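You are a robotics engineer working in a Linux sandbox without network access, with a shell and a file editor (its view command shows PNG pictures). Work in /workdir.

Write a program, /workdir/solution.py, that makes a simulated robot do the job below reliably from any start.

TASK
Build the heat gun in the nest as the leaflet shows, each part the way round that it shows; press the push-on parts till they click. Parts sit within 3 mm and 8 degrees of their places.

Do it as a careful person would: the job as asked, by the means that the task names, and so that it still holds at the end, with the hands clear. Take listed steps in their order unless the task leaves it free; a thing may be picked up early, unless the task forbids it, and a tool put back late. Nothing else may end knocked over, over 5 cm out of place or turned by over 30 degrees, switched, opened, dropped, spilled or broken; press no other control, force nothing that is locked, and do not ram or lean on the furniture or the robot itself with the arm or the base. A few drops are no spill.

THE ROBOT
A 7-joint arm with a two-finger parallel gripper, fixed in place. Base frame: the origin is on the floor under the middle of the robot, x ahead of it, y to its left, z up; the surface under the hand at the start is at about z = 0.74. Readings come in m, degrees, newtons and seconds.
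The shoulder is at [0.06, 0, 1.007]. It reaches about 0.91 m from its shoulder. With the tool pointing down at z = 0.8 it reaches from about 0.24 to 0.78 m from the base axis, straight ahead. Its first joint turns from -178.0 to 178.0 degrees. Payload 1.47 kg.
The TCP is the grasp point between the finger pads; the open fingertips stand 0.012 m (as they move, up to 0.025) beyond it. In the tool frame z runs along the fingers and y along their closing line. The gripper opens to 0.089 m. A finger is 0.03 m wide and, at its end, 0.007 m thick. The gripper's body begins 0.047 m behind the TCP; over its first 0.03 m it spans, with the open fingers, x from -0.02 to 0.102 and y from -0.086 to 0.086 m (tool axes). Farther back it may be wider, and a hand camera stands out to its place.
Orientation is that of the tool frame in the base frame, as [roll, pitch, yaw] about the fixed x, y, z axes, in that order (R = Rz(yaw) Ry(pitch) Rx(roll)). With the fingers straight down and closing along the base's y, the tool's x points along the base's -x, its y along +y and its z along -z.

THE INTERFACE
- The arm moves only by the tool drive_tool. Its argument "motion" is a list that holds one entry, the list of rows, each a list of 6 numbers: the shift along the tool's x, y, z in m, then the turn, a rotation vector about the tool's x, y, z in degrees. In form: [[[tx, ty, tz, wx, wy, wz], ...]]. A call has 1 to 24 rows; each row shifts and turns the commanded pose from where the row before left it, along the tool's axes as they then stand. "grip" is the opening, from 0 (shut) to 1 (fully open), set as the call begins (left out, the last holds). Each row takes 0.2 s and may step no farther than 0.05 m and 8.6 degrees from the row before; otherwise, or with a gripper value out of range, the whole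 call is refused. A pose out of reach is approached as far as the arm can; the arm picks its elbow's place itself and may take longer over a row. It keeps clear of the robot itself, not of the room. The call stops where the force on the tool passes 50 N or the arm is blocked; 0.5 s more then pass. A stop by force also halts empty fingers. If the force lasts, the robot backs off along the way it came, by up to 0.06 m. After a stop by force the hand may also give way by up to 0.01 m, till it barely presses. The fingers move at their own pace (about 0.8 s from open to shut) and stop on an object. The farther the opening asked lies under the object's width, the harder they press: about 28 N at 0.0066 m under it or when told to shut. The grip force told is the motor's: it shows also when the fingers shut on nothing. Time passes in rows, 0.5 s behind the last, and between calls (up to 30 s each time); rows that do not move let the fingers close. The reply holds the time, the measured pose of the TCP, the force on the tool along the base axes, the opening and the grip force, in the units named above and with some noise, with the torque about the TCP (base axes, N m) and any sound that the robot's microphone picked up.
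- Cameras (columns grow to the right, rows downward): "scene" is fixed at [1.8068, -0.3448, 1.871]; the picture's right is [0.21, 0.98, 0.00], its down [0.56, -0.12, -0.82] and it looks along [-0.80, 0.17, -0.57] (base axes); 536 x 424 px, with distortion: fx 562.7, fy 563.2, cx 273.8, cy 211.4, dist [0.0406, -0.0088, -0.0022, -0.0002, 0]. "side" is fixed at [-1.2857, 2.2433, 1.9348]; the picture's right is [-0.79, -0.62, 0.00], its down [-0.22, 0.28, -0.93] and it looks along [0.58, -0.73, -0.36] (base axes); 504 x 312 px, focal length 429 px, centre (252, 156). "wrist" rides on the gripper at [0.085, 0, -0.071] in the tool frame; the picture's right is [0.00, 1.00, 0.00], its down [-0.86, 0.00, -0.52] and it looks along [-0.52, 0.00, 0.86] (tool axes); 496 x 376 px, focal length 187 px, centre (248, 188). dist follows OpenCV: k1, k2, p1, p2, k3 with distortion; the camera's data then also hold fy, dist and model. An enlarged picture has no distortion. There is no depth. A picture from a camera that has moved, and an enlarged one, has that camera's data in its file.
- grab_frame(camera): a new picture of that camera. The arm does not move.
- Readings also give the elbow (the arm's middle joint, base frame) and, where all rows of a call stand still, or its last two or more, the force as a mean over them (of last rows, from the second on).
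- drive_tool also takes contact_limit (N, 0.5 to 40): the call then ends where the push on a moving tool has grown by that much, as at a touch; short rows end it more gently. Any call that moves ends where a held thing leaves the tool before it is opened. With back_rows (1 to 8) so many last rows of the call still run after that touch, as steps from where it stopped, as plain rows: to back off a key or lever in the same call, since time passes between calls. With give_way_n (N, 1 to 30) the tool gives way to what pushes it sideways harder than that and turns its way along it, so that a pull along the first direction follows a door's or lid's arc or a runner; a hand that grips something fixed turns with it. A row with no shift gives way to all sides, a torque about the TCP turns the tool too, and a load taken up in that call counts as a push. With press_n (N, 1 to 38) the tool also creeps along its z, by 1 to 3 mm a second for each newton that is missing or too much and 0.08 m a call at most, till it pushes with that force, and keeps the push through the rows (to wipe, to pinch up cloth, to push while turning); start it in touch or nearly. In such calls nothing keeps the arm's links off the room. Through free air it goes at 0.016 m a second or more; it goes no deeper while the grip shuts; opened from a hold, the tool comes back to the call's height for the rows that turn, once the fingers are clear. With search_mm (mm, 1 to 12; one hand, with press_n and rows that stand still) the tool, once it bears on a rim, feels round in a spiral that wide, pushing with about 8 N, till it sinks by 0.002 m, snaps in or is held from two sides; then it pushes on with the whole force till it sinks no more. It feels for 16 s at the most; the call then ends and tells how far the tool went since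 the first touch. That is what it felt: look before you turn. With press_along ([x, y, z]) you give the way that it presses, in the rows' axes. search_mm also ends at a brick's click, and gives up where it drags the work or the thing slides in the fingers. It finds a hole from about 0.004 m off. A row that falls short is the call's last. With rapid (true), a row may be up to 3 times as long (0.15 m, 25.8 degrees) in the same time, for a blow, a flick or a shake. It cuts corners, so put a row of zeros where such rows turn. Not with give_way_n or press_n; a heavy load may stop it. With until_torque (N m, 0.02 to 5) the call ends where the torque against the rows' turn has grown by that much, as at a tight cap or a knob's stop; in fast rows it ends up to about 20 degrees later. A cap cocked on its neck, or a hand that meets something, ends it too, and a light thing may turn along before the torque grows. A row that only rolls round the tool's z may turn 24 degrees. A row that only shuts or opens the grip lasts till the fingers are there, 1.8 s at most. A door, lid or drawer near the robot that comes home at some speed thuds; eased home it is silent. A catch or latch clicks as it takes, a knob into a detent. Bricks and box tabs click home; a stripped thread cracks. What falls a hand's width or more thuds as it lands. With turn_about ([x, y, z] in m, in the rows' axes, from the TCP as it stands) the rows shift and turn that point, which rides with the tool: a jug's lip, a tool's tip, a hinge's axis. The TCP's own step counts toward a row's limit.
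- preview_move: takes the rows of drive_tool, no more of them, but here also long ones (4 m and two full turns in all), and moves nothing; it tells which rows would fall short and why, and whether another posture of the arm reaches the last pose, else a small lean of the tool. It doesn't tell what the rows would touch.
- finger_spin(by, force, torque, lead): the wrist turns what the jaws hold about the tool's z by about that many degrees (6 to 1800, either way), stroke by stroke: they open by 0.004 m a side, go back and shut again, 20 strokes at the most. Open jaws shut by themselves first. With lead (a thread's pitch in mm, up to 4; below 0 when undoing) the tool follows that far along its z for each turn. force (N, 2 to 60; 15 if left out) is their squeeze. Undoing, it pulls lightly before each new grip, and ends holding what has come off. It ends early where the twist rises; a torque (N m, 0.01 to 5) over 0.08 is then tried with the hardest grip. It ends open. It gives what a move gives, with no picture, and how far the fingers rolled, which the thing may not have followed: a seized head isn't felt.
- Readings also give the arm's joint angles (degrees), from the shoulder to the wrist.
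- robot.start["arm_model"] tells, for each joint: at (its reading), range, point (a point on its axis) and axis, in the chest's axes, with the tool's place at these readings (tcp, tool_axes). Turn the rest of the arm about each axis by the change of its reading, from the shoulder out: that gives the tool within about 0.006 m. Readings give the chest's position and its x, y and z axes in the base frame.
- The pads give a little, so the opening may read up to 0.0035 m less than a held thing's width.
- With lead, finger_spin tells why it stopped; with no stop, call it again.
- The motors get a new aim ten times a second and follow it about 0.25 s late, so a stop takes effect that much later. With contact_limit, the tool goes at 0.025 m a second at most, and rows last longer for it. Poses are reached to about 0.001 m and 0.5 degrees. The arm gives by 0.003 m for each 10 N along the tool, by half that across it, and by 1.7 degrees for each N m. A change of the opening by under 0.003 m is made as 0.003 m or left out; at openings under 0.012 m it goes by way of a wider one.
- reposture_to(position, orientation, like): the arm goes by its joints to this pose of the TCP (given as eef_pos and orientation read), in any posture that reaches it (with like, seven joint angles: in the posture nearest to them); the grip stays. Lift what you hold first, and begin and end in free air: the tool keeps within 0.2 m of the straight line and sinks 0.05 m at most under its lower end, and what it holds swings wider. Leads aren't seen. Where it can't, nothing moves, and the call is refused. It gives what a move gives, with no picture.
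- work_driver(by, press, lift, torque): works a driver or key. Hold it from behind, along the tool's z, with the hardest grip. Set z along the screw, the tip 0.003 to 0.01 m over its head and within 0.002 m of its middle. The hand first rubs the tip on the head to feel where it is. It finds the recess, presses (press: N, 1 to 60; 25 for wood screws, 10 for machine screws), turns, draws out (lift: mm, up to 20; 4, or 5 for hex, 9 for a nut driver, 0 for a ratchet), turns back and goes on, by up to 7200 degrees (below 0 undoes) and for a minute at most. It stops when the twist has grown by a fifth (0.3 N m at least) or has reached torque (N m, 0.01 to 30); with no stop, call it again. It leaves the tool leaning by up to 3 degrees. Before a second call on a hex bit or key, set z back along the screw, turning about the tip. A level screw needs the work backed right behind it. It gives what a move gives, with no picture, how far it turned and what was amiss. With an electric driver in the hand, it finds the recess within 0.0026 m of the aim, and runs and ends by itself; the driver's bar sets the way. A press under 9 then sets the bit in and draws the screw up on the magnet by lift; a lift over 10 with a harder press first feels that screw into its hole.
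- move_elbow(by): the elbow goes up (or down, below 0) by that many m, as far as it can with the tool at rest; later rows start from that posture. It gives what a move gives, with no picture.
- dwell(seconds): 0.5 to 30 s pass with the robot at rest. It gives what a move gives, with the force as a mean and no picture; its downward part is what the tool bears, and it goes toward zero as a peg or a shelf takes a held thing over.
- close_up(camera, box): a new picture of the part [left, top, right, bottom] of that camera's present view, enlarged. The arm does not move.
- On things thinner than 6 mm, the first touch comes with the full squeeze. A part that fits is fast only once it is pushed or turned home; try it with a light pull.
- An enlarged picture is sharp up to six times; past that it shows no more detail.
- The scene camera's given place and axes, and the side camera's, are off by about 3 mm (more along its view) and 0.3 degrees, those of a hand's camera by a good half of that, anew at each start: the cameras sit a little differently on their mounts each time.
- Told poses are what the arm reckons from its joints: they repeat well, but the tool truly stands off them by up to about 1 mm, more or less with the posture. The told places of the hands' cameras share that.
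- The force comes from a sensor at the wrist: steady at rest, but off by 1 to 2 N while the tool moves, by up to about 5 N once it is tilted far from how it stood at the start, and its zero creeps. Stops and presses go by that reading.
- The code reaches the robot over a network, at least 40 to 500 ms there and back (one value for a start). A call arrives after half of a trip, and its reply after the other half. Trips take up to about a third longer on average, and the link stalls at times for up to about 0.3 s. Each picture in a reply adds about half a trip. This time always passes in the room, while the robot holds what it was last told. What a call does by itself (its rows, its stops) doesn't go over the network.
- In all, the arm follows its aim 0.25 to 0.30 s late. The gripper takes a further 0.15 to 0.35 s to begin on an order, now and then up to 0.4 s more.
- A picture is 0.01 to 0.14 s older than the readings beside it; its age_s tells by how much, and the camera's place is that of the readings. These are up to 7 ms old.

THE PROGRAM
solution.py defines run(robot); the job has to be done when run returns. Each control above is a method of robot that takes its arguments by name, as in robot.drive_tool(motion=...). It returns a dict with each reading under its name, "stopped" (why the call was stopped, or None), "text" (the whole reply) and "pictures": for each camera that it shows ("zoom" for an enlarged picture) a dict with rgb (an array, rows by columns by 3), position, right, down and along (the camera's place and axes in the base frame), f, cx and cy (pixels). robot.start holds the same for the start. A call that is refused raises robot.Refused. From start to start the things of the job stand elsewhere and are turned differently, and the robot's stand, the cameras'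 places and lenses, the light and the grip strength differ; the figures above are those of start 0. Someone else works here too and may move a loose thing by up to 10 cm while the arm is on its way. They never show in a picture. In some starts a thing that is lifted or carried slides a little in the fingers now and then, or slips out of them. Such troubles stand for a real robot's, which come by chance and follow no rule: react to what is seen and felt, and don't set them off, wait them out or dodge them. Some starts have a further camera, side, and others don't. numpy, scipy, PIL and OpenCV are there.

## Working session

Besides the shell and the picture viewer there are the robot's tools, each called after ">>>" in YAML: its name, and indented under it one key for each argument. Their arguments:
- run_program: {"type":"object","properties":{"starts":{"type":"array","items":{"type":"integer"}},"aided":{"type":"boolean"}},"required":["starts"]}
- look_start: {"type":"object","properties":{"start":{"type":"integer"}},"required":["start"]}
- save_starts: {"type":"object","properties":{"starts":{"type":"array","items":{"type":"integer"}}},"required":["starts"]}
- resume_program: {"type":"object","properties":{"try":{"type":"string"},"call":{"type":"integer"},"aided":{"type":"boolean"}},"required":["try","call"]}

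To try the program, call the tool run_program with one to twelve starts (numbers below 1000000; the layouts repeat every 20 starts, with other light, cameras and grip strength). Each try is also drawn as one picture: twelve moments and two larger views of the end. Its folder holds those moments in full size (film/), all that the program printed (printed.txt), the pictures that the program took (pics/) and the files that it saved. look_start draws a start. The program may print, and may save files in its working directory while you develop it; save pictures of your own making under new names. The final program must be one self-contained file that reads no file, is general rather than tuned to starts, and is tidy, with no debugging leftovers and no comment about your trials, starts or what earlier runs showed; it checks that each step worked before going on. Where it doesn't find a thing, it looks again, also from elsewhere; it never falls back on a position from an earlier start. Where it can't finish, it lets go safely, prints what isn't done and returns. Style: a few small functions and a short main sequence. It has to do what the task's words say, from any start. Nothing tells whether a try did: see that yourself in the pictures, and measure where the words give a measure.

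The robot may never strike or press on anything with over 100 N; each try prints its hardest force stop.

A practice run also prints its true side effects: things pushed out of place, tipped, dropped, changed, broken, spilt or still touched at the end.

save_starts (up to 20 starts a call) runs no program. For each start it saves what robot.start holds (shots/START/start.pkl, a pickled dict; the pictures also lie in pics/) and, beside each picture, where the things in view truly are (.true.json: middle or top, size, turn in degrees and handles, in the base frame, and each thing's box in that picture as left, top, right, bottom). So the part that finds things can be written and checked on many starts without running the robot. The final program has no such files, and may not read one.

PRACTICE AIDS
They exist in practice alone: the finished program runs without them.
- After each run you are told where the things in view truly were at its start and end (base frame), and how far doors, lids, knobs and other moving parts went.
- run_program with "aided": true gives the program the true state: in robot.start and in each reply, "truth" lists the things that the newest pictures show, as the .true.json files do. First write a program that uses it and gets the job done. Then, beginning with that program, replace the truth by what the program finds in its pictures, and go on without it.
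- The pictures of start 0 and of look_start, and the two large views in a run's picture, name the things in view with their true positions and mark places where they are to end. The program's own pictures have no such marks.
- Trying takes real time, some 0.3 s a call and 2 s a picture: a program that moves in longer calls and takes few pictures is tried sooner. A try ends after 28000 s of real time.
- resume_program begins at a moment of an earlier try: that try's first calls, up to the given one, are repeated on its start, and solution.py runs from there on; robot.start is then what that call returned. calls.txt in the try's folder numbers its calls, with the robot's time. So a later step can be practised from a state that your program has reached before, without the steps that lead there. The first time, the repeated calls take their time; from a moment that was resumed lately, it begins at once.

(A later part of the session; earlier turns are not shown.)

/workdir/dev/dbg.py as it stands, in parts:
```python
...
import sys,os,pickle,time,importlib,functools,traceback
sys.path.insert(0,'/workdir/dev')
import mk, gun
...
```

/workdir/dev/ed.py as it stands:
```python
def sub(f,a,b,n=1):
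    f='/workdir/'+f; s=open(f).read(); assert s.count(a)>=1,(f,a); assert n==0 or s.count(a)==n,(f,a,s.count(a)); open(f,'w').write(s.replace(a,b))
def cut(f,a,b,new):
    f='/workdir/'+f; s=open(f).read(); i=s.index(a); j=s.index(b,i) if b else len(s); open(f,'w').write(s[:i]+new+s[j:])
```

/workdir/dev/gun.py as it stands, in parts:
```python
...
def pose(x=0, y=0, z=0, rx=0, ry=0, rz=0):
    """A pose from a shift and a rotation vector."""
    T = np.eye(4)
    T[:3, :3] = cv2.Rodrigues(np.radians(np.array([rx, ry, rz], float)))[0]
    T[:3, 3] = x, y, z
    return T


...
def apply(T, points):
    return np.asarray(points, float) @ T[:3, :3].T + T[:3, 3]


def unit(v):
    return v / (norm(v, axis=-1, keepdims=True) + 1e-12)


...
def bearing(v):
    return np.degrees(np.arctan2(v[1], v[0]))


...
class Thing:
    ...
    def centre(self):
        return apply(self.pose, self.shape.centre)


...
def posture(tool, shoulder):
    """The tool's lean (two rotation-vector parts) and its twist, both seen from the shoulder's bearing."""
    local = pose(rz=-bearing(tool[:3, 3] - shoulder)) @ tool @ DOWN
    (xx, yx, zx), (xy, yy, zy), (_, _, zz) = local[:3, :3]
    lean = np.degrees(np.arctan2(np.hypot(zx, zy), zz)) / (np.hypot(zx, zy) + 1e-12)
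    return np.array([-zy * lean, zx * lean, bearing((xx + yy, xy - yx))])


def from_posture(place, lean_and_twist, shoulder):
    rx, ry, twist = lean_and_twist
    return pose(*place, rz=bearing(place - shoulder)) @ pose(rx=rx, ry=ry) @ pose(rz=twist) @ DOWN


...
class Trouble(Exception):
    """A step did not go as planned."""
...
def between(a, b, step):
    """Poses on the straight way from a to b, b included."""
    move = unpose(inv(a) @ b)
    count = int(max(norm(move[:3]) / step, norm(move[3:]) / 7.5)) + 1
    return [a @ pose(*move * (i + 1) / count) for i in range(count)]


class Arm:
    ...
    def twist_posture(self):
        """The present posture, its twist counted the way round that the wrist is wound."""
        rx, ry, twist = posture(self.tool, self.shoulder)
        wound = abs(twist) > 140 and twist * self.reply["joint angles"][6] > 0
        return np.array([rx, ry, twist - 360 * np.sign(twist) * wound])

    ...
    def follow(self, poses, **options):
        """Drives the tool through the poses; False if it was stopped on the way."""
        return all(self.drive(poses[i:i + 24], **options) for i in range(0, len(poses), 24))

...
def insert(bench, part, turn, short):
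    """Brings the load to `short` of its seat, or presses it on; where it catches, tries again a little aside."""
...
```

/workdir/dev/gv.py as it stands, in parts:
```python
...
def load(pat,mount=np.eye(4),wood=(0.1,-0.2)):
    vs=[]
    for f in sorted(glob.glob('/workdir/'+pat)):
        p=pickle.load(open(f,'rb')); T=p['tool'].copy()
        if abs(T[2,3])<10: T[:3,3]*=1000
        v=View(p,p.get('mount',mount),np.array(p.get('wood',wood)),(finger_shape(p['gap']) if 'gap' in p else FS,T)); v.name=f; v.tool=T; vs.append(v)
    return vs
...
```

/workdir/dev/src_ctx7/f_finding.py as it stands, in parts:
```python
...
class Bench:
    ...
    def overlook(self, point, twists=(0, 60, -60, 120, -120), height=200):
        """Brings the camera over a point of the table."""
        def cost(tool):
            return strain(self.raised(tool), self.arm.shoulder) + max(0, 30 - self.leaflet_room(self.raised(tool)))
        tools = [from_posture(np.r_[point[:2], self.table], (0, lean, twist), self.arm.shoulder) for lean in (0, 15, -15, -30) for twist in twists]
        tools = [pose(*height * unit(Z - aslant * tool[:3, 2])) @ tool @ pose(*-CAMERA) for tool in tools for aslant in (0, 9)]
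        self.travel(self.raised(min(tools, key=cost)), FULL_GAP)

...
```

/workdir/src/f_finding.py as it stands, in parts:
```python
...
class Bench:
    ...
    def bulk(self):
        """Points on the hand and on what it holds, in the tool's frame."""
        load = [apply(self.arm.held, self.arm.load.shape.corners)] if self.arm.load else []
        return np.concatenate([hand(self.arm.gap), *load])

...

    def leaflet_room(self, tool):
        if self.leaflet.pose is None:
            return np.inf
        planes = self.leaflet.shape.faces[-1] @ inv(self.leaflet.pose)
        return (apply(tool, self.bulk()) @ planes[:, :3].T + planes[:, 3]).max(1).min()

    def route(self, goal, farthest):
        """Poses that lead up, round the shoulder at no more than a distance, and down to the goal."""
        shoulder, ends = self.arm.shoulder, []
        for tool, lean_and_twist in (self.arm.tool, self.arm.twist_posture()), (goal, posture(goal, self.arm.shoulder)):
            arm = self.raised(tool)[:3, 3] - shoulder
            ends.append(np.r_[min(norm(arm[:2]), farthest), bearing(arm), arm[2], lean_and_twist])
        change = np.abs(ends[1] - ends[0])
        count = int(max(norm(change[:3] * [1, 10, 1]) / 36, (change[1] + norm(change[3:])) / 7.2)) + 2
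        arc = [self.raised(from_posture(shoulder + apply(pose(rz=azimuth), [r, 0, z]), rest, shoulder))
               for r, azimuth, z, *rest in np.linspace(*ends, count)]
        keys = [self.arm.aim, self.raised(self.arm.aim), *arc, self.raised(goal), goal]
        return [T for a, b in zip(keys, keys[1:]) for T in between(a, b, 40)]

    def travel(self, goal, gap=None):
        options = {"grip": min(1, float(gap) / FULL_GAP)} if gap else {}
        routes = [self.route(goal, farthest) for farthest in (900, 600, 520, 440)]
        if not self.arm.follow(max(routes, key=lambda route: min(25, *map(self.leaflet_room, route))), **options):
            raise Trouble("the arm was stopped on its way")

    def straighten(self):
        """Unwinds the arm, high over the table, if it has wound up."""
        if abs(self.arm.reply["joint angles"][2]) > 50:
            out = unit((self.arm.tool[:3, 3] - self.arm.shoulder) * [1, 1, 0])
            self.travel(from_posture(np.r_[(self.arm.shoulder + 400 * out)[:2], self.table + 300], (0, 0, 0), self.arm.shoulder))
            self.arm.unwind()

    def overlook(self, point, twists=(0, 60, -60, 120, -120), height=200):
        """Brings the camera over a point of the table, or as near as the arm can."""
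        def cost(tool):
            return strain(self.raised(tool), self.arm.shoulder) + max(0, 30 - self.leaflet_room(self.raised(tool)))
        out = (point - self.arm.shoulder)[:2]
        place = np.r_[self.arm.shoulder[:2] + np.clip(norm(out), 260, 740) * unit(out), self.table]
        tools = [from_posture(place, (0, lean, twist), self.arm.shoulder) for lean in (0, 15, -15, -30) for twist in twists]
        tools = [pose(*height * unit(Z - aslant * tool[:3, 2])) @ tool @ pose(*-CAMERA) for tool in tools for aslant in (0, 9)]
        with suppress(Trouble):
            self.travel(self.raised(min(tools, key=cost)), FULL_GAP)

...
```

View /workdir/v/a.png

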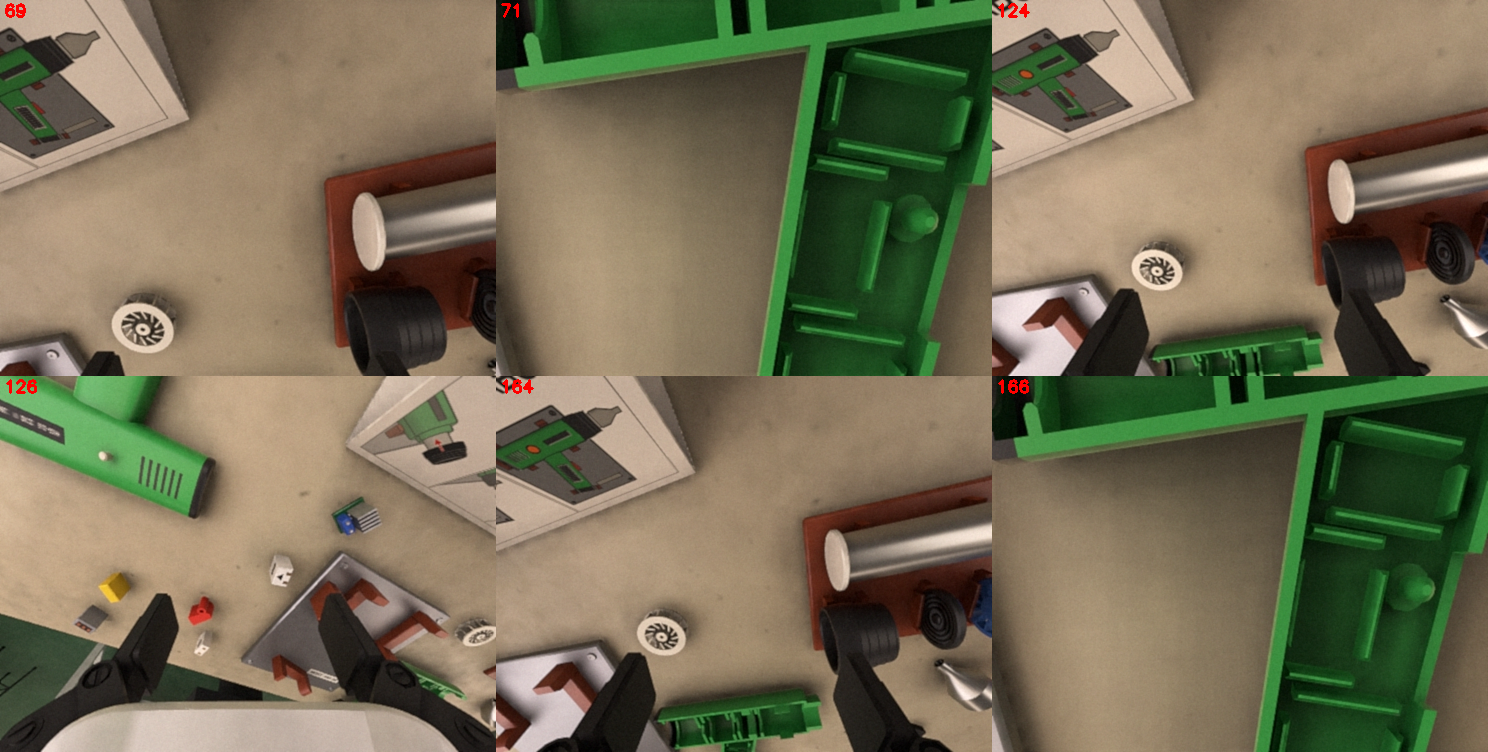

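```bash
cd /workdir; cat > /tmp/e.py <<'E'
import sys; sys.path.insert(0,'/workdir/dev')
from ed import *
sub('src/f_finding.py','''        out = (point - self.arm.shoulder)[:2]
        place = np.r_[self.arm.shoulder[:2] + np.clip(norm(out), 260, 740) * unit(out), self.table]
        tools = [from_posture(place, (0, lean, twist), self.arm.shoulder) for lean in (0, 15, -15, -30) for twist in twists]
''','''        tools = [from_posture(np.r_[point[:2], self.table], (0, lean, twist), self.arm.shoulder) for lean in (0, 15, -15, -30) for twist in twists]
''')
E
python /tmp/e.py; awk '/checkpoint motor/{f=1} f' runs/040_start37/log.txt | grep -v "lack(gun)" | cut -c1-290 | head -90
```

```text
== checkpoint motor call 185
> fit_part fan wheel
 > build_in fan wheel
  > plan_seating fan wheel
   plan fan wheel NONE 33.9s
  > plan_turning fan wheel
   plan fan wheel 5.8s merit 5.9 w44.4 spread 6.0 short 0.0 tip [403.2 -129.4 -43.9] z [-0.31 -0.39 -0.87] x [0.54 0.68 -0.50] pick [59 -9 81] place [5 30 -10]
  > lay_anew fan wheel
   > take fan wheel
    > sight fan wheel
     #186 t518 24r [-550.2 57.7 -294.0] {'grip': 0.635} -> [320.9 -438.7 867.2] F[1.1 -0.1 0.2] M[0.00 0.14 0.10] J[-27 65 -144 93] g56.8/0 
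     #187 t519 1r [0.2 0.1 0.4] {'grip': 0.635} -> [321.3 -438.3 867.2] F[1.3 -0.1 0.3] M[0.00 0.16 0.11] J[-27 65 -144 93] g56.8/0 
     #189 t522 8r [-27.4 0.0 102.7]  -> [386.8 -400.1 791.1] F[1.1 -0.2 -0.2] M[0.04 0.11 0.11] J[-23 73 -148 83] g56.8/0 
     fit fan wheel [188, 190] [-0.14 0.70 0.38 0.11 0.02 0.70] score 0.75 [0.74 0.83]
    #191 t524 4r [-7.8 0.4 5.1]  -> [388.0 -400.2 782.4] F[1.0 -0.1 0.3] M[0.00 0.14 0.08] J[-23 73 -149 83] g56.8/0 
    #192 t526 3r [-0.1 -0.0 -0.2]  -> [387.7 -399.8 782.0] F[1.3 0.0 0.5] M[-0.03 0.19 0.09] J[-23 73 -149 83] g56.8/0 
    #193 t527 3r [0.1 0.1 -0.2]  -> [387.2 -399.8 782.0] F[0.9 -0.3 -0.2] M[0.05 0.08 0.12] J[-23 73 -149 83] g56.8/0 
    #194 t528 3r [0.1 0.2 -0.1]  -> [387.4 -400.6 782.3] F[1.3 -0.1 0.3] M[0.00 0.18 0.10] J[-23 73 -149 83] g56.8/0 
    #195 t530 6r [-13.1 -0.1 7.6] {'contact_limit': 6} -> [387.9 -400.1 767.6] F[1.2 -0.1 0.4] M[0.00 0.17 0.10] J[-22 74 -150 82] g56.8/0 
    #196 t532 1r [-0.0 -0.0 0.0] {'grip': 0.0} -> [387.8 -400.0 767.6] F[1.2 -0.2 0.2] M[0.02 0.15 0.11] J[-22 74 -150 82] g41.7/27 
   > lay_down 
    #197 t538 24r [128.8 -148.4 58.2]  -> [444.4 -211.6 878.3] F[1.2 -0.1 0.4] M[0.01 0.16 0.01] J[-34 16 -4 88] g26.9/2 stopped in row 24: the held thing left the tool; the commanded pose is now the measured one
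    !! lay_down the fan wheel is not where it was
   !! lay_anew the fan wheel is not where it was
  !! build_in the fan wheel is not where it was
 > recover 
  #198 t540 1r [0.0 -0.0 0.0] {'grip': 0.303} -> [444.3 -211.7 878.2] F[0.9 -0.1 0.2] M[0.02 0.13 0.01] J[-34 16 -4 88] g26.9/0 
  #199 t541 1r [-0.0 -0.0 -0.0]  -> [444.3 -211.7 878.2] F[0.9 -0.1 0.4] M[0.01 0.12 0.00] J[-34 16 -4 88] g26.9/0 
  #200 t544 9r [-101.2 7.5 17.6] {'grip': 1} -> [354.7 -159.9 893.3] F[1.1 0.0 -0.1] M[0.02 0.20 0.00] J[-32 -15 12 52] g88.8/0 
  #203 t548 11r [-88.6 -111.2 24.5] {'grip': 1} -> [308.3 -27.1 868.6] F[0.8 -0.3 -0.2] M[0.06 0.15 -0.01] J[-20 -16 13 53] g88.8/0 
  #205 t553 18r [176.6 265.3 -24.1] {'grip': 1} -> [339.2 -331.5 892.8] F[1.1 -0.2 0.0] M[0.04 0.18 -0.01] J[-46 -2 1 50] g88.8/0 
  #208 t556 6r [-20.3 -47.8 24.0] {'grip': 1} -> [361.5 -284.5 868.8] F[0.9 -0.1 -0.1] M[0.03 0.16 -0.02] J[-43 -3 2 45] g88.8/0 
  #210 t559 9r [-138.9 -56.2 0.1] {'grip': 1} -> [290.4 -153.8 868.9] F[1.1 -0.1 0.1] M[0.03 0.18 -0.01] J[-30 -22 18 52] g88.8/0 
  #212 t562 8r [100.7 -44.5 -0.0] {'grip': 1} -> [400.0 -166.8 868.5] F[0.8 0.2 0.1] M[-0.02 0.14 0.00] J[-35 -8 7 45] g88.8/0 
  search fan wheel 213 0.77 [491.7 -254.9 748.7]
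  search fan wheel 213 0.36 [476.2 -245.8 763.3]
  search fan wheel 213 0.75 [491.7 -254.9 749.2]
 > build_in fan wheel
  > plan_seating fan wheel
   plan fan wheel NONE 32.6s
  > plan_turning fan wheel
   plan fan wheel 5.5s merit 5.8 w44.4 spread 6.0 short 0.0 tip [402.6 -132.4 -41.9] z [-0.54 -0.34 -0.77] x [0.65 0.41 -0.64] pick [49 -8 81] place [19 35 -28]
  > lay_anew fan wheel
   > take fan wheel
    > sight fan wheel
     #214 t598 21r [14.7 132.6 -43.8] {'grip': 0.635} -> [438.8 -317.9 866.9] F[1.1 0.0 0.2] M[0.00 0.14 0.09] J[-41 63 -143 88] g56.8/0 
     #216 t601 8r [-8.1 -0.1 104.9]  -> [487.6 -261.1 793.0] F[1.3 -0.7 0.1] M[0.07 0.17 0.17] J[-36 72 -147 78] g56.8/0 
     fit fan wheel [215, 217] [-0.28 0.37 0.17 -0.03 -0.00 -0.24] score 0.76 [0.76 0.82]
    #218 t603 4r [-7.0 -0.2 6.7]  -> [487.1 -259.7 783.2] F[1.7 0.2 0.3] M[-0.03 0.22 0.13] J[-35 74 -148 77] g56.8/0 
    #219 t604 3r [0.1 0.2 -0.0]  -> [487.1 -259.8 783.4] F[1.1 0.3 0.2] M[-0.05 0.15 0.07] J[-35 74 -148 77] g56.8/0 
    #220 t606 6r [-11.9 0.1 10.1] {'contact_limit': 6} -> [486.9 -259.7 767.5] F[1.0 0.2 0.4] M[-0.04 0.15 0.07] J[-34 74 -149 77] g56.8/0 
    #221 t608 1r [-0.0 0.0 -0.0] {'grip': 0.0} -> [487.0 -259.8 768.1] F[1.1 0.0 0.6] M[-0.01 0.17 0.09] J[-34 74 -149 77] g44.8/28 
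   > lay_down 
    #222 t612 24r [78.0 -31.9 -21.6]  -> [450.3 -224.6 884.7] F[0.9 -0.2 0.3] M[0.00 0.13 0.05] J[-53 40 -28 99] g12.0/2 heard: thud | stopped in row 19: the held thing left the tool; the commanded pose is now the measured one
    !! lay_down the fan wheel is not where it was
   !! lay_anew the fan wheel is not where it was
  !! build_in the fan wheel is not where it was
 > recover 
  #223 t614 1r [-0.0 0.0 0.0] {'grip': 0.142} -> [450.3 -224.5 884.7] F[0.9 -0.2 0.1] M[0.03 0.13 0.04] J[-53 40 -28 99] g12.9/0 heard: thud
  #224 t615 1r [-0.0 0.0 0.0]  -> [450.3 -224.5 884.7] F[1.1 0.1 0.2] M[-0.01 0.16 0.07] J[-53 40 -28 99] g12.9/0 
  #225 t619 10r [-98.4 1.2 19.8] {'grip': 1} -> [365.4 -169.0 893.0] F[1.3 -0.1 0.2] M[0.04 0.21 -0.01] J[-50 -26 21 54] g88.8/0 
  #228 t623 11r [-55.3 -117.8 23.8] {'grip': 1} -> [354.0 -40.8 869.8] F[1.1 0.2 0.1] M[-0.01 0.18 -0.01] J[-40 -27 21 52] g88.8/0 
  #230 t627 12r [116.4 143.6 -23.4] {'grip': 1} -> [418.9 -211.9 892.7] F[0.9 0.1 0.1] M[0.00 0.14 0.00] J[-62 -11 8 50] g88.8/0 
  #233 t631 11r [-139.1 -109.2 24.0] {'grip': 1} -> [333.4 -59.0 868.7] F[1.0 0.3 0.2] M[-0.02 0.17 0.00] J[-39 -29 22 54] g88.8/0 
  #235 t633 6r [59.9 -18.6 -0.1] {'grip': 1} -> [395.7 -52.6 868.5] F[1.2 0.0 0.1] M[0.02 0.20 -0.01] J[-44 -21 16 48] g88.8/0 
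  #237 t636 7r [91.6 -27.4 -0.4] {'grip': 1} -> [490.3 -36.4 869.0] F[1.0 0.5 0.1] M[-0.06 0.16 0.00] J[-50 1 -1 46] g88.8/0 
  #239 t638 6r [-69.7 -6.0 0.0] {'grip': 1} -> [421.0 -25.4 868.9] F[1.2 -0.2 0.2] M[0.04 0.18 -0.01] J[-48 -18 14 47] g88.8/0 
  #241 t644 24r [163.5 581.7 -148.7] {'grip': 1} -> [152.2 -505.6 1044.8] F[1.0 0.5 0.0] M[-0.05 0.15 -0.07] J[-66 -35 25 53] g88.8/0 
  #242 t646 5r [25.6 94.8 -15.7] {'grip': 1} -> [60.4 -534.1 1069.8] F[0.9 0.4 -0.1] M[-0.04 0.13 -0.05] J[-69 -38 26 54] g88.8/0 
  #247 t651 13r [-7.4 -279.1 -3.9] {'grip': 1} -> [327.6 -462.1 1068.7] F[0.9 0.0 -0.1] M[0.02 0.13 -0.04] J[-66 -30 21 50] g88.8/0 
  #252 t656 13r [-7.5 -278.9 -3.9] {'grip': 1} -> [522.2 -267.5 1069.0] F[1.0 0.4 -0.1] M[-0.05 0.15 -0.05] J[-60 -21 15 48] g88.8/0 
  #257 t660 13r [-7.4 -279.4 -3.4] {'grip': 1} -> [593.2 -0.4 1069.7] F[1.0 0.1 0.2] M[0.01 0.16 0.01] J[-47 -14 10 46] g88.8/0 
  #262 t665 13r [-8.0 -279.1 -3.2] {'grip': 1} -> [522.4 266.2 1069.2] F[1.4 -0.1 -0.1] M[0.03 0.20 0.03] J[-33 -8 6 46] g88.8/0 
  #267 t670 13r [-7.5 -279.3 -4.5] {'grip': 1} -> [326.3 462.0 1069.8] F[1.2 -0.4 0.3] M[0.06 0.19 0.06] J[-20 -5 4 46] g88.8/0 
  #272 t674 13r [-7.7 -279.0 -3.8] {'grip': 1} -> [59.1 532.5 1070.2] F[0.8 -0.3 0.4] M[0.03 0.13 0.02] J[-2 -0 0 45] g88.8/0 
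  #277 t683 21r [56.5 547.0 218.6] {'grip': 1} -> [578.7 398.9 868.8] F[1.0 -0.4 0.0] M[0.08 0.16 -0.01] J[-25 19 -10 67] g88.8/0 
  #279 t689 24r [-96.5 -695.5 -222.6] {'grip': 1} -> [-78.5 514.1 1069.8] F[1.2 -0.2 0.2] M[0.05 0.17 0.04] J[-0 0 -0 45] g88.8/0 
  #280 t690 1r [0.2 0.2 0.1] {'grip': 1} -> [-78.3 514.4 1070.1] F[1.0 0.1 0.1] M[0.00 0.15 0.03] J[-0 0 -0 45] g88.8/0 
  #285 t695 13r [-7.2 279.1 -3.5] {'grip': 1} -> [198.3 514.5 1069.9] F[1.2 -0.2 -0.3] M[0.06 0.18 0.05] J[-11 -2 2 45] g88.8/0 
  #290 t699 13r [-6.8 278.9 -3.4] {'grip': 1} -> [437.8 377.4 1070.1] F[1.4 0.2 -0.2] M[0.00 0.19 0.04] J[-27 -6 4 46] g88.8/0 
  #295 t704 13r [-7.7 279.2 -3.7] {'grip': 1} -> [575.8 138.6 1070.9] F[1.0 -0.1 -0.2] M[0.05 0.14 0.03] J[-42 -11 8 46] g88.8/0 
  #300 t709 13r [-8.4 279.5 -2.9] {'grip': 1} -> [576.0 -137.9 1070.8] F[1.2 0.0 -0.1] M[0.02 0.18 -0.01] J[-55 -18 13 47] g88.8/0 
  #305 t713 13r [-7.6 279.5 -2.9] {'grip': 1} -> [437.7 -376.7 1070.1] F[1.2 0.1 -0.4] M[-0.01 0.15 -0.04] J[-64 -27 19 49] g88.8/0 
  #310 t718 13r [-7.2 279.4 -3.8] {'grip': 1} -> [198.7 -515.0 1070.6] F[1.2 0.4 -0.3] M[-0.05 0.18 -0.07] J[-68 -35 24 53] g88.8/0 
  #315 t727 24r [-348.1 -456.0 82.3] {'grip': 1} -> [288.7 -20.8 899.9] F[0.9 0.2 0.0] M[0.01 0.17 -0.02] J[-27 -26 21 65] g88.8/0 
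  #316 t729 6r [-57.4 -43.4 28.6] {'grip': 1} -> [233.6 22.6 868.6] F[1.2 -0.1 -0.1] M[0.04 0.19 -0.01] J[-22 -22 18 72] g88.8/0 
  #318 t735 24r [344.1 -412.8 -121.2] {'grip': 1} -> [182.3 487.4 1053.3] F[1.5 -0.3 -0.1] M[0.06 0.23 0.07] J[-4 -2 1 46] g88.8/0 
  #319 t736 4r [32.9 -56.6 -3.9] {'grip': 1} -> [134.1 527.7 1069.5] F[1.0 0.1 0.3] M[0.01 0.16 0.04] J[-1 0 0 45] g88.8/0 
  #324 t741 13r [-7.0 279.1 -3.9] {'grip': 1} -> [388.3 419.9 1070.2] F[1.2 -0.1 0.1] M[0.03 0.18 0.06] J[-17 -4 3 45] g88.8/0 
  #329 t746 13r [-7.1 279.1 -3.7] {'grip': 1} -> [554.4 199.7 1070.6] F[1.1 0.2 0.0] M[-0.01 0.17 0.02] J[-28 -7 5 45] g88.8/0 
```

```bash
cd /workdir; for d in runs/03[2-7]_start* runs/040_start*; do echo "== $d"; awk '/checkpoint motor call/{f=1} /checkpoint fan wheel call/{f=0} f' $d/log.txt | grep -E "plan fan wheel [0-9].*w44|'grip': 0.0\}.*g4[0-9]|left the tool|!! build" | sed -E 's/\[[^]]*\] \{.grip.: 0.0\} -> //; s/F\[.*\] g/g/; s/spread.*pick/pick/' | cut -c1-170; done 2>/dev/null | head -120
```

```text
== runs/032_start1
   plan fan wheel 4.0s merit 5.9 w44.4 pick [45 -22 64] place [18 36 -27]
   #290 t810 1r [698.0 -227.5 767.6] g44.9/28 
== runs/032_start3
   plan fan wheel 4.6s merit 5.8 w44.4 pick [60 0 90] place [-4 30 8]
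   #265 t609 1r [470.7 -407.1 766.0] g44.4/28 
== runs/033_start4
   plan fan wheel 4.7s merit 5.9 w44.4 pick [50 -4 86] place [-12 38 17]
   #180 t482 1r [561.4 -95.7 766.7] g44.9/28 
== runs/033_start5
   plan fan wheel 1.9s merit 5.6 w44.4 pick [-32 -38 -40] place [-5 40 7]
   #177 t458 1r [835.5 127.8 767.0] g44.7/28 
== runs/033_start6
   plan fan wheel 1.0s merit 5.1 w44.4 pick [41 -44 43] place [-4 30 8]
   #215 t519 1r [638.8 -569.1 766.6] g44.9/28 
== runs/033_start7
== runs/034_start15
== runs/035_start0
   plan fan wheel 4.9s merit 5.8 w44.4 pick [59 9 98] place [2 30 -4]
   #199 t556 1r [315.0 -194.8 766.5] g44.4/28 
== runs/035_start4
   plan fan wheel 4.9s merit 5.9 w44.4 pick [50 -3 87] place [-12 38 17]
   #193 t517 1r [561.9 -95.2 767.0] g44.9/28 
== runs/035_start6
   plan fan wheel 1.3s merit 4.9 w44.4 pick [26 -43 31] place [-5 40 8]
   #193 t508 1r [639.0 -567.6 767.9] g43.2/28 
== runs/035_start7
   plan fan wheel 4.4s merit 5.9 w44.4 pick [48 -13 75] place [-1 40 1]
   #193 t515 1r [579.1 -293.1 768.1] g44.8/28 
== runs/036_start15
== runs/036_start2
== runs/037_start10
   plan fan wheel 2.6s merit 5.1 w44.4 pick [-32 -38 -40] place [8 39 -11]
   #178 t474 1r [797.1 -263.8 767.5] g44.0/27 
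== runs/037_start11
   plan fan wheel 5.1s merit 5.9 w44.4 pick [50 -1 89] place [1 40 -2]
   #232 t562 1r [418.9 -197.9 767.0] g44.9/28 
   #236 t574 13r [24.4 0.2 28.5] {'contact_limit': 2.5} -> [447.7 -209.6 774.8] g33.1/1 stopped in row 10: the held thing left the tool; the commanded pose is now the mea
  !! build_in the fan wheel is not where it was
   plan fan wheel 5.0s merit 5.9 w44.4 pick [50 0 90] place [1 40 -2]
   #255 t637 1r [396.3 -193.5 767.4] g43.7/27 
== runs/037_start12
   plan fan wheel 2.7s merit 5.9 w44.4 pick [48 -36 53] place [-4 30 8]
   #193 t540 1r [660.8 -460.9 766.6] g44.5/27 
== runs/037_start13
   plan fan wheel 5.1s merit 5.9 w44.4 pick [59 -10 81] place [2 30 -4]
   #192 t508 1r [514.1 -333.0 766.3] g41.6/27 
== runs/037_start8
   plan fan wheel 5.2s merit 5.9 w44.4 pick [-50 -7 -82] place [6 40 -9]
   #237 t645 1r [346.4 -383.2 768.2] g41.7/28 
== runs/037_start9
== runs/040_start29
   plan fan wheel 6.0s merit 5.9 w44.4 pick [48 -14 74] place [11 39 -16]
    #221 t570 1r [619.9 -142.1 769.1] g42.8/27 
== runs/040_start32
   plan fan wheel 2.6s merit 6.0 w44.4 pick [47 -37 51] place [-3 30 7]
    #198 t543 1r [661.5 -457.7 766.2] g44.2/28 
== runs/040_start34
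   plan fan wheel 5.1s merit 5.9 w44.4 pick [55 -24 67] place [-11 28 21]
    #209 t549 1r [456.9 -508.2 766.5] g42.3/28 
    #210 t551 22r [65.1 -208.5 57.1]  -> [454.5 -498.7 875.7] g12.3/2 stopped in row 5: the held thing left the tool; the commanded pose is now the measured one
  !! build_in the fan wheel is not where it was
   plan fan wheel 4.6s merit 5.9 w44.4 pick [55 -24 66] place [-10 28 20]
    #233 t623 1r [466.0 -506.9 767.2] g43.5/28 
    #246 t680 22r [-190.1 -250.1 -108.7]  -> [456.3 -147.2 911.3] g0.0/22 heard: thud | stopped in row 12: the held thing left the tool; the commanded pose is now the mea
  !! build_in the fan wheel is not where it was
   plan fan wheel 5.7s merit 5.9 w44.4 pick [60 -0 90] place [4 30 -7]
    #267 t750 1r [461.5 -175.8 768.3] g44.7/28 
== runs/040_start35
   plan fan wheel 5.3s merit 5.2 w44.4 pick [46 20 113] place [-14 37 21]
    #189 t495 1r [614.5 76.1 767.2] g41.8/28 
== runs/040_start36
   plan fan wheel 6.7s merit 5.8 w44.4 pick [-55 23 -112] place [2 30 -4]
    #196 t507 1r [443.8 -175.3 766.0] g44.0/28 
== runs/040_start37
   plan fan wheel 5.8s merit 5.9 w44.4 pick [59 -9 81] place [5 30 -10]
    #196 t532 1r [387.8 -400.0 767.6] g41.7/27 
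    #197 t538 24r [128.8 -148.4 58.2]  -> [444.4 -211.6 878.3] g26.9/2 stopped in row 24: the held thing left the tool; the commanded pose is now the measured one
  !! build_in the fan wheel is not where it was
   plan fan wheel 5.5s merit 5.8 w44.4 pick [49 -8 81] place [19 35 -28]
    #221 t608 1r [487.0 -259.8 768.1] g44.8/28 
    #222 t612 24r [78.0 -31.9 -21.6]  -> [450.3 -224.6 884.7] g12.0/2 heard: thud | stopped in row 19: the held thing left the tool; the commanded pose is now the measure
  !! build_in the fan wheel is not where it was
== runs/040_start38
   plan fan wheel 5.4s merit 5.9 w44.4 pick [-50 6 -97] place [4 40 -6]
    #194 t499 1r [307.1 -328.3 767.1] g42.8/28 
== runs/040_start39
```

```bash
cd /workdir; grep -E "left the tool" runs/03[2-7]_start*/log.txt runs/040*/log.txt | cut -c1-260;  awk '/checkpoint motor call/{f=1} /checkpoint fan wheel call/{f=0} f' runs/040_start34/log.txt | grep -v "lack(gun)" | cut -c1-250 | head -70
```

```text
runs/033_start6/log.txt:   #513 t1079 10r [-0.0 0.5 4.0] {'contact_limit': 7} -> [467.3 -23.3 813.8] F[0.0 -0.4 1.6] M[-0.15 -0.12 -0.05] J[-1 13 -1 33] g43.2/28 stopped in row 10: the held thing left the tool; the commanded pose is now the measured one
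runs/037_start11/log.txt:   #236 t574 13r [24.4 0.2 28.5] {'contact_limit': 2.5} -> [447.7 -209.6 774.8] F[0.2 0.7 -0.2] M[-0.01 0.10 0.22] J[-34 20 -14 92] g33.1/1 stopped in row 10: the held thing left the tool; the commanded pose is now the measured one
runs/040_start29/log.txt:    #178 t459 24r [-248.0 -203.0 -222.3]  -> [407.3 -261.9 878.0] F[0.3 0.8 -0.5] M[-0.06 0.05 0.08] J[-17 7 3 86] g0.0/21 stopped in row 5: the held thing left the tool; the commanded pose is now the measured one
runs/040_start34/log.txt:    #210 t551 22r [65.1 -208.5 57.1]  -> [454.5 -498.7 875.7] F[-0.5 -0.5 0.6] M[0.01 0.08 -0.03] J[44 36 -107 48] g12.3/2 stopped in row 5: the held thing left the tool; the commanded pose is now the measured one
runs/040_start34/log.txt:    #246 t680 22r [-190.1 -250.1 -108.7]  -> [456.3 -147.2 911.3] F[-0.4 0.0 0.2] M[-0.03 -0.05 0.02] J[12 1 36 53] g0.0/22 heard: thud | stopped in row 12: the held thing left the tool; the commanded pose is now the measured one
runs/040_start37/log.txt:    #197 t538 24r [128.8 -148.4 58.2]  -> [444.4 -211.6 878.3] F[1.2 -0.1 0.4] M[0.01 0.16 0.01] J[-34 16 -4 88] g26.9/2 stopped in row 24: the held thing left the tool; the commanded pose is now the measured one
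runs/040_start37/log.txt:    #222 t612 24r [78.0 -31.9 -21.6]  -> [450.3 -224.6 884.7] F[0.9 -0.2 0.3] M[0.00 0.13 0.05] J[-53 40 -28 99] g12.0/2 heard: thud | stopped in row 19: the held thing left the tool; the commanded pose is now the measured one
== checkpoint motor call 201
> fit_part fan wheel
 > build_in fan wheel
  > plan_seating fan wheel
   plan fan wheel NONE 31.1s
  > plan_turning fan wheel
   plan fan wheel 5.1s merit 5.9 w44.4 spread 6.0 short 0.0 tip [331.8 -188.0 -44.4] z [-0.17 -0.47 -0.87] x [0.30 0.81 -0.50] pick [55 -24 67] place [-11 28 21]
  > lay_anew fan wheel
   > take fan wheel
    > sight fan wheel
     #202 t537 24r [228.7 191.7 -123.9] {'grip': 0.635} -> [501.2 -382.3 888.2] F[-0.2 -0.4 1.0] M[0.00 0.10 -0.03] J[36 31 -54 51] g56.7/0 
     #203 t540 12r [-68.6 128.7 -113.2] {'grip': 0.635} -> [384.0 -527.2 866.2] F[-0.1 -0.7 1.2] M[0.00 0.19 0.01] J[45 36 -115 53] g56.7/0 
     #205 t543 8r [-27.2 0.0 102.5]  -> [457.3 -508.5 792.0] F[0.0 -0.9 1.2] M[0.02 0.18 0.05] J[44 37 -118 42] g56.7/0 
     fit fan wheel [204, 206] [0.05 0.03 0.41 -0.25 0.07 0.93] score 0.71 [0.71 0.81]
    #207 t545 4r [-8.4 0.1 4.9]  -> [457.3 -508.1 781.8] F[-0.3 -0.8 1.1] M[0.01 0.15 0.01] J[43 36 -118 43] g56.7/0 
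    #208 t547 6r [-13.1 0.1 7.5] {'contact_limit': 6} -> [456.5 -508.7 766.3] F[0.1 -0.4 1.4] M[-0.03 0.21 -0.02] J[43 36 -119 43] g56.7/0 
    #209 t549 1r [0.0 0.0 0.0] {'grip': 0.0} -> [456.9 -508.2 766.5] F[-0.1 -0.5 1.0] M[-0.01 0.15 -0.01] J[42 36 -119 43] g42.3/28 
   > lay_down 
    #210 t551 22r [65.1 -208.5 57.1]  -> [454.5 -498.7 875.7] F[-0.5 -0.5 0.6] M[0.01 0.08 -0.03] J[44 36 -107 48] g12.3/2 stopped in row 5: the held thing left the tool; the commanded pose is now the measured one
    !! lay_down the fan wheel is not where it was
   !! lay_anew the fan wheel is not where it was
  !! build_in the fan wheel is not where it was
 > recover 
  #211 t552 1r [0.0 0.0 0.0] {'grip': 0.142} -> [454.1 -498.8 875.9] F[-0.7 -0.4 1.0] M[-0.02 0.10 -0.06] J[44 36 -107 48] g12.9/0 
  #212 t553 1r [0.0 0.0 0.0]  -> [454.2 -498.8 875.9] F[-0.7 -0.4 1.0] M[-0.02 0.10 -0.06] J[44 36 -107 48] g12.9/0 
  #213 t558 17r [-49.8 -54.7 -25.3] {'grip': 1} -> [407.9 -429.7 892.4] F[-0.3 -0.1 0.1] M[0.00 -0.05 0.01] J[11 -5 3 56] g88.8/0 
  #216 t562 5r [14.7 -2.8 24.0] {'grip': 1} -> [419.6 -439.8 868.3] F[0.1 0.1 0.2] M[-0.03 0.01 0.01] J[11 -6 4 54] g88.8/0 
  search fan wheel 217 0.83 [472.4 -505.0 748.3]
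  search fan wheel 217 0.84 [472.3 -505.1 748.7]
  #218 t568 7r [-68.9 -22.8 -0.1] {'grip': 1} -> [392.3 -372.2 868.2] F[0.0 -0.2 0.2] M[0.01 -0.02 0.00] J[12 -3 2 49] g88.8/0 
  #220 t571 10r [-178.7 -28.6 -0.2] {'grip': 1} -> [290.7 -222.4 868.1] F[-0.4 0.0 0.3] M[-0.02 -0.08 0.00] J[15 7 -6 46] g88.8/0 
  #222 t574 6r [46.6 -18.8 -0.2] {'grip': 1} -> [337.6 -240.3 868.4] F[-0.5 -0.2 -0.2] M[0.02 -0.07 0.01] J[17 5 -3 45] g88.8/0 
  #224 t577 9r [107.4 -90.0 -0.3] {'grip': 1} -> [477.2 -231.3 868.6] F[-0.4 0.1 0.2] M[-0.04 -0.05 0.00] J[22 -5 4 48] g88.8/0 
 > build_in fan wheel
  > plan_seating fan wheel
   plan fan wheel NONE 30.5s
  > plan_turning fan wheel
   plan fan wheel 4.6s merit 5.9 w44.4 spread 6.0 short 0.0 tip [331.9 -188.1 -44.4] z [-0.18 -0.47 -0.87] x [0.31 0.81 -0.50] pick [55 -24 66] place [-10 28 20]
  > lay_anew fan wheel
   > take fan wheel
    > sight fan wheel
     #226 t613 22r [-14.2 271.9 -107.2] {'grip': 0.635} -> [392.7 -525.6 866.5] F[-0.6 -0.3 0.9] M[-0.02 0.10 -0.05] J[35 46 -119 56] g56.7/0 
     #228 t616 8r [-27.5 0.0 102.5]  -> [465.6 -506.4 792.0] F[-0.3 -0.2 0.6] M[-0.02 0.11 -0.04] J[35 47 -123 46] g56.7/0 
     fit fan wheel [227, 229] [-0.15 0.41 0.44 -0.15 0.10 -0.01] score 0.76 [0.75 0.83]
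    #230 t618 4r [-8.2 0.2 5.1]  -> [466.5 -506.5 781.5] F[-0.5 -0.4 0.9] M[-0.02 0.11 -0.03] J[35 47 -123 46] g56.7/0 
    #231 t619 3r [0.1 0.0 -0.3]  -> [465.8 -506.8 782.4] F[-0.2 -0.7 0.9] M[0.00 0.14 0.01] J[35 47 -123 46] g56.7/0 
    #232 t621 6r [-13.2 0.0 7.7] {'contact_limit': 6} -> [466.3 -506.8 767.0] F[-0.7 -0.4 1.1] M[-0.03 0.12 -0.05] J[34 47 -124 45] g56.7/0 
    #233 t623 1r [0.0 0.0 0.0] {'grip': 0.0} -> [466.0 -506.9 767.2] F[-0.6 -0.3 0.9] M[-0.02 0.10 -0.04] J[34 47 -124 45] g43.5/28 
   > lay_down 
    #234 t628 22r [55.8 -205.7 53.3]  -> [388.3 -287.1 806.0] F[-0.6 -0.5 0.4] M[-0.02 -0.12 -0.02] J[14 -14 -7 76] g43.5/28 
    > measure_hold 
     fit fan wheel [235] [-0.09 0.10 -0.43 0.00 0.01 0.03] score 0.63 [0.67]
    #236 t632 13r [18.3 -0.1 32.7] {'contact_limit': 2.5} -> [387.9 -286.3 768.4] F[-0.7 -1.1 1.2] M[0.00 -0.15 -0.05] J[14 -15 -6 72] g43.2/26 stopped in row 13: the force on the tool changed by as much as was asked; the commanded pose now lies on t
    #237 t633 1r [-0.0 0.0 0.0] {'grip': 0.61} -> [387.9 -286.3 768.3] F[-0.6 -0.5 0.6] M[0.01 -0.12 -0.03] J[14 -15 -6 72] g54.0/0 
 > build_in fan wheel
  > plan_seating fan wheel
   plan fan wheel 28.7s merit 9.5 w16 spread 6.0 short 0.0 tip [38.9 0.2 15.4] z [-0.00 -0.00 -1.00] x [-0.00 1.00 -0.00] pick [-0 -0 -69] place [0 0 -1]
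  > take fan wheel
   > sight fan wheel
    #238 t668 22r [-109.3 -39.0 -83.9] {'grip': 0.315} -> [397.7 -210.4 870.1] F[0.0 -0.1 0.2] M[-0.01 -0.01 0.00] J[10 1 79 45] g27.9/0 
    #240 t670 8r [75.0 -0.1 48.5]  -> [370.1 -280.6 821.8] F[-0.1 -0.1 0.4] M[-0.01 -0.03 0.01] J[4 -1 70 37] g27.9/0 
    fit fan wheel [239, 241] [-1.95 0.25 -1.25 -0.25 0.10 0.39] score 0.71 [0.74 0.73]
   #242 t672 4r [-2.1 0.3 11.2]  -> [369.9 -277.8 810.6] F[-0.1 0.1 0.4] M[-0.02 -0.03 0.01] J[4 -1 70 35] g27.9/0 
   #243 t674 3r [0.0 -0.3 -0.0]  -> [370.2 -278.2 810.5] F[0.0 -0.1 0.0] M[-0.02 -0.01 0.01] J[4 -1 70 35] g27.9/0 
   #244 t675 4r [-0.1 -0.2 9.1] {'contact_limit': 6} -> [369.9 -277.3 801.3] F[-0.3 -0.3 0.2] M[0.03 -0.04 0.01] J[4 -1 70 34] g27.9/0 
   #245 t677 1r [-0.0 -0.0 0.0] {'grip': 0.0} -> [370.2 -278.2 801.2] F[-0.1 -0.1 0.3] M[-0.01 -0.01 0.01] J[4 -1 70 34] g15.9/28 
  > line_up fan wheel
   > sight motor
    #246 t680 22r [-190.1 -250.1 -108.7]  -> [456.3 -147.2 911.3] F[-0.4 0.0 0.2] M[-0.03 -0.05 0.02] J[12 1 36 53] g0.0/22 heard: thud | stopped in row 12: the held thing left the tool; the commanded pose is now the measured one
    !! sight the fan wheel is not where it was
```

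```bash
cd /workdir; mkdir -p dev/src_ctx8a; cp src/*.py dev/src_ctx8a/; cat > /tmp/e.py <<'E'
import sys; sys.path.insert(0,'/workdir/dev')
from ed import *
cut('src/f_finding.py','    def leaflet_room','    def leaflet_room','''    def skimming(self, tool):
        """The pose, lifted or lowered so that it just clears the known things. A loose one may have been moved by 10 cm."""
        points, floor = apply(tool, self.bulk()), self.table
        for thing in self.things.values():
            if thing.pose is not None and thing not in (self.arm.load, self.leaflet):
                loose = thing in self.parts and not thing.seated and thing.name not in RACK_PLACES
                near = norm(points[:, :2] - thing.centre[:2], axis=1) < thing.shape.radius + (100 if loose else 30)
                floor = np.maximum(floor, near * apply(thing.pose, thing.shape.corners)[:, 2].max())
        return pose(z=(floor + 14 - points[:, 2]).max()) @ tool

''')
cut('src/f_finding.py','    def route(','    def straighten','''    def route(self, goal, farthest):
        """Poses that lead up, round the shoulder at no more than a distance, and down to the goal. A load is carried low and slowly."""
        shoulder, ends = self.arm.shoulder, []
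        clear, pace = (self.skimming, 0.4) if self.arm.load else (self.raised, 1)
        for tool, lean_and_twist in (self.arm.tool, self.arm.twist_posture()), (goal, posture(goal, self.arm.shoulder)):
            arm = clear(tool)[:3, 3] - shoulder
            ends.append(np.r_[min(norm(arm[:2]), farthest), bearing(arm), arm[2], lean_and_twist])
        change = np.abs(ends[1] - ends[0])
        count = int(max(norm(change[:3] * [1, 10, 1]) / 36, (change[1] + norm(change[3:])) / 7.2) / pace) + 2
        arc = [clear(from_posture(shoulder + apply(pose(rz=azimuth), [r, 0, z]), rest, shoulder))
               for r, azimuth, z, *rest in np.linspace(*ends, count)]
        keys = [self.arm.aim, clear(self.arm.aim), *arc, clear(goal), goal]
        return [T for a, b in zip(keys, keys[1:]) for T in between(a, b, 40 * pace)]

    def travel(self, goal, gap=None):
        options = {"grip": min(1, float(gap) / FULL_GAP)} if gap else {}
        routes = [self.route(goal, farthest) for farthest in (900, 600, 520, 440)]
        if not self.arm.follow(max(routes, key=lambda route: min(25, *map(self.leaflet_room, route))), **options):
            raise Trouble("the arm was stopped on its way")

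''')
E
python /tmp/e.py; grep -n "raised" src/*.py | cut -c1-160; grep -m3 -A12 '"truth"' -r dev/*.py | head -5; ls shots/15/pics | head; python - <<'E'
import json,glob
f=glob.glob('/workdir/shots/15/pics/*scene.true.json')[0]
d=json.load(open(f)); 
L=d if isinstance(d,list) else d.get('things',d)
print(json.dumps(L[:3] if isinstance(L,list) else L)[:1200])
E
```

```text
src/f_finding.py:43:    def raised(self, tool):
src/f_finding.py:66:        clear, pace = (self.skimming, 0.4) if self.arm.load else (self.raised, 1)
src/f_finding.py:93:            return strain(self.raised(tool), self.arm.shoulder) + max(0, 30 - self.leaflet_room(self.raised(tool)))
src/f_finding.py:97:            self.travel(self.raised(min(tools, key=cost)), FULL_GAP)
src/g_building.py:24:        aside = bench.raised(pose(*side * tool[:3, 1] - 75 * unit(tool[:3, 0] * [1, 1, 0])) @ tool)
src/g_building.py:25:        bench.travel(aside if strain(aside, arm.shoulder) < np.inf and bench.leaflet_room(aside) > 15 else bench.raised(tool), gap)
src/g_building.py:331:    arm.line(bench.raised(arm.aim))
src/g_building.py:367:        arm.line(pose(z=40) @ bench.raised(arm.aim))
000_scene.json
000_scene.png
000_scene.true.json
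000_side.json
000_side.png
000_side.true.json
000_wrist.json
000_wrist.png
000_wrist.true.json
[{"name": "lower housing half", "centre": [0.37, -0.13, 0.758], "size": [0.189, 0.199, 0.036], "yaw": -93.0, "tilt": 0, "foot_top_z": [0.74, 0.776], "box": [276, 162, 338, 203]}, {"name": "air grille", "centre": [0.555, -0.334, 0.774], "size": [0.05, 0.05, 0.006], "yaw": 12.0, "tilt": 90, "foot_top_z": [0.749, 0.799]}, {"name": "vane ring", "centre": [0.563, -0.377, 0.774], "size": [0.05, 0.05, 0.008], "yaw": 9.0, "tilt": 90, "foot_top_z": [0.749, 0.799]}]
```

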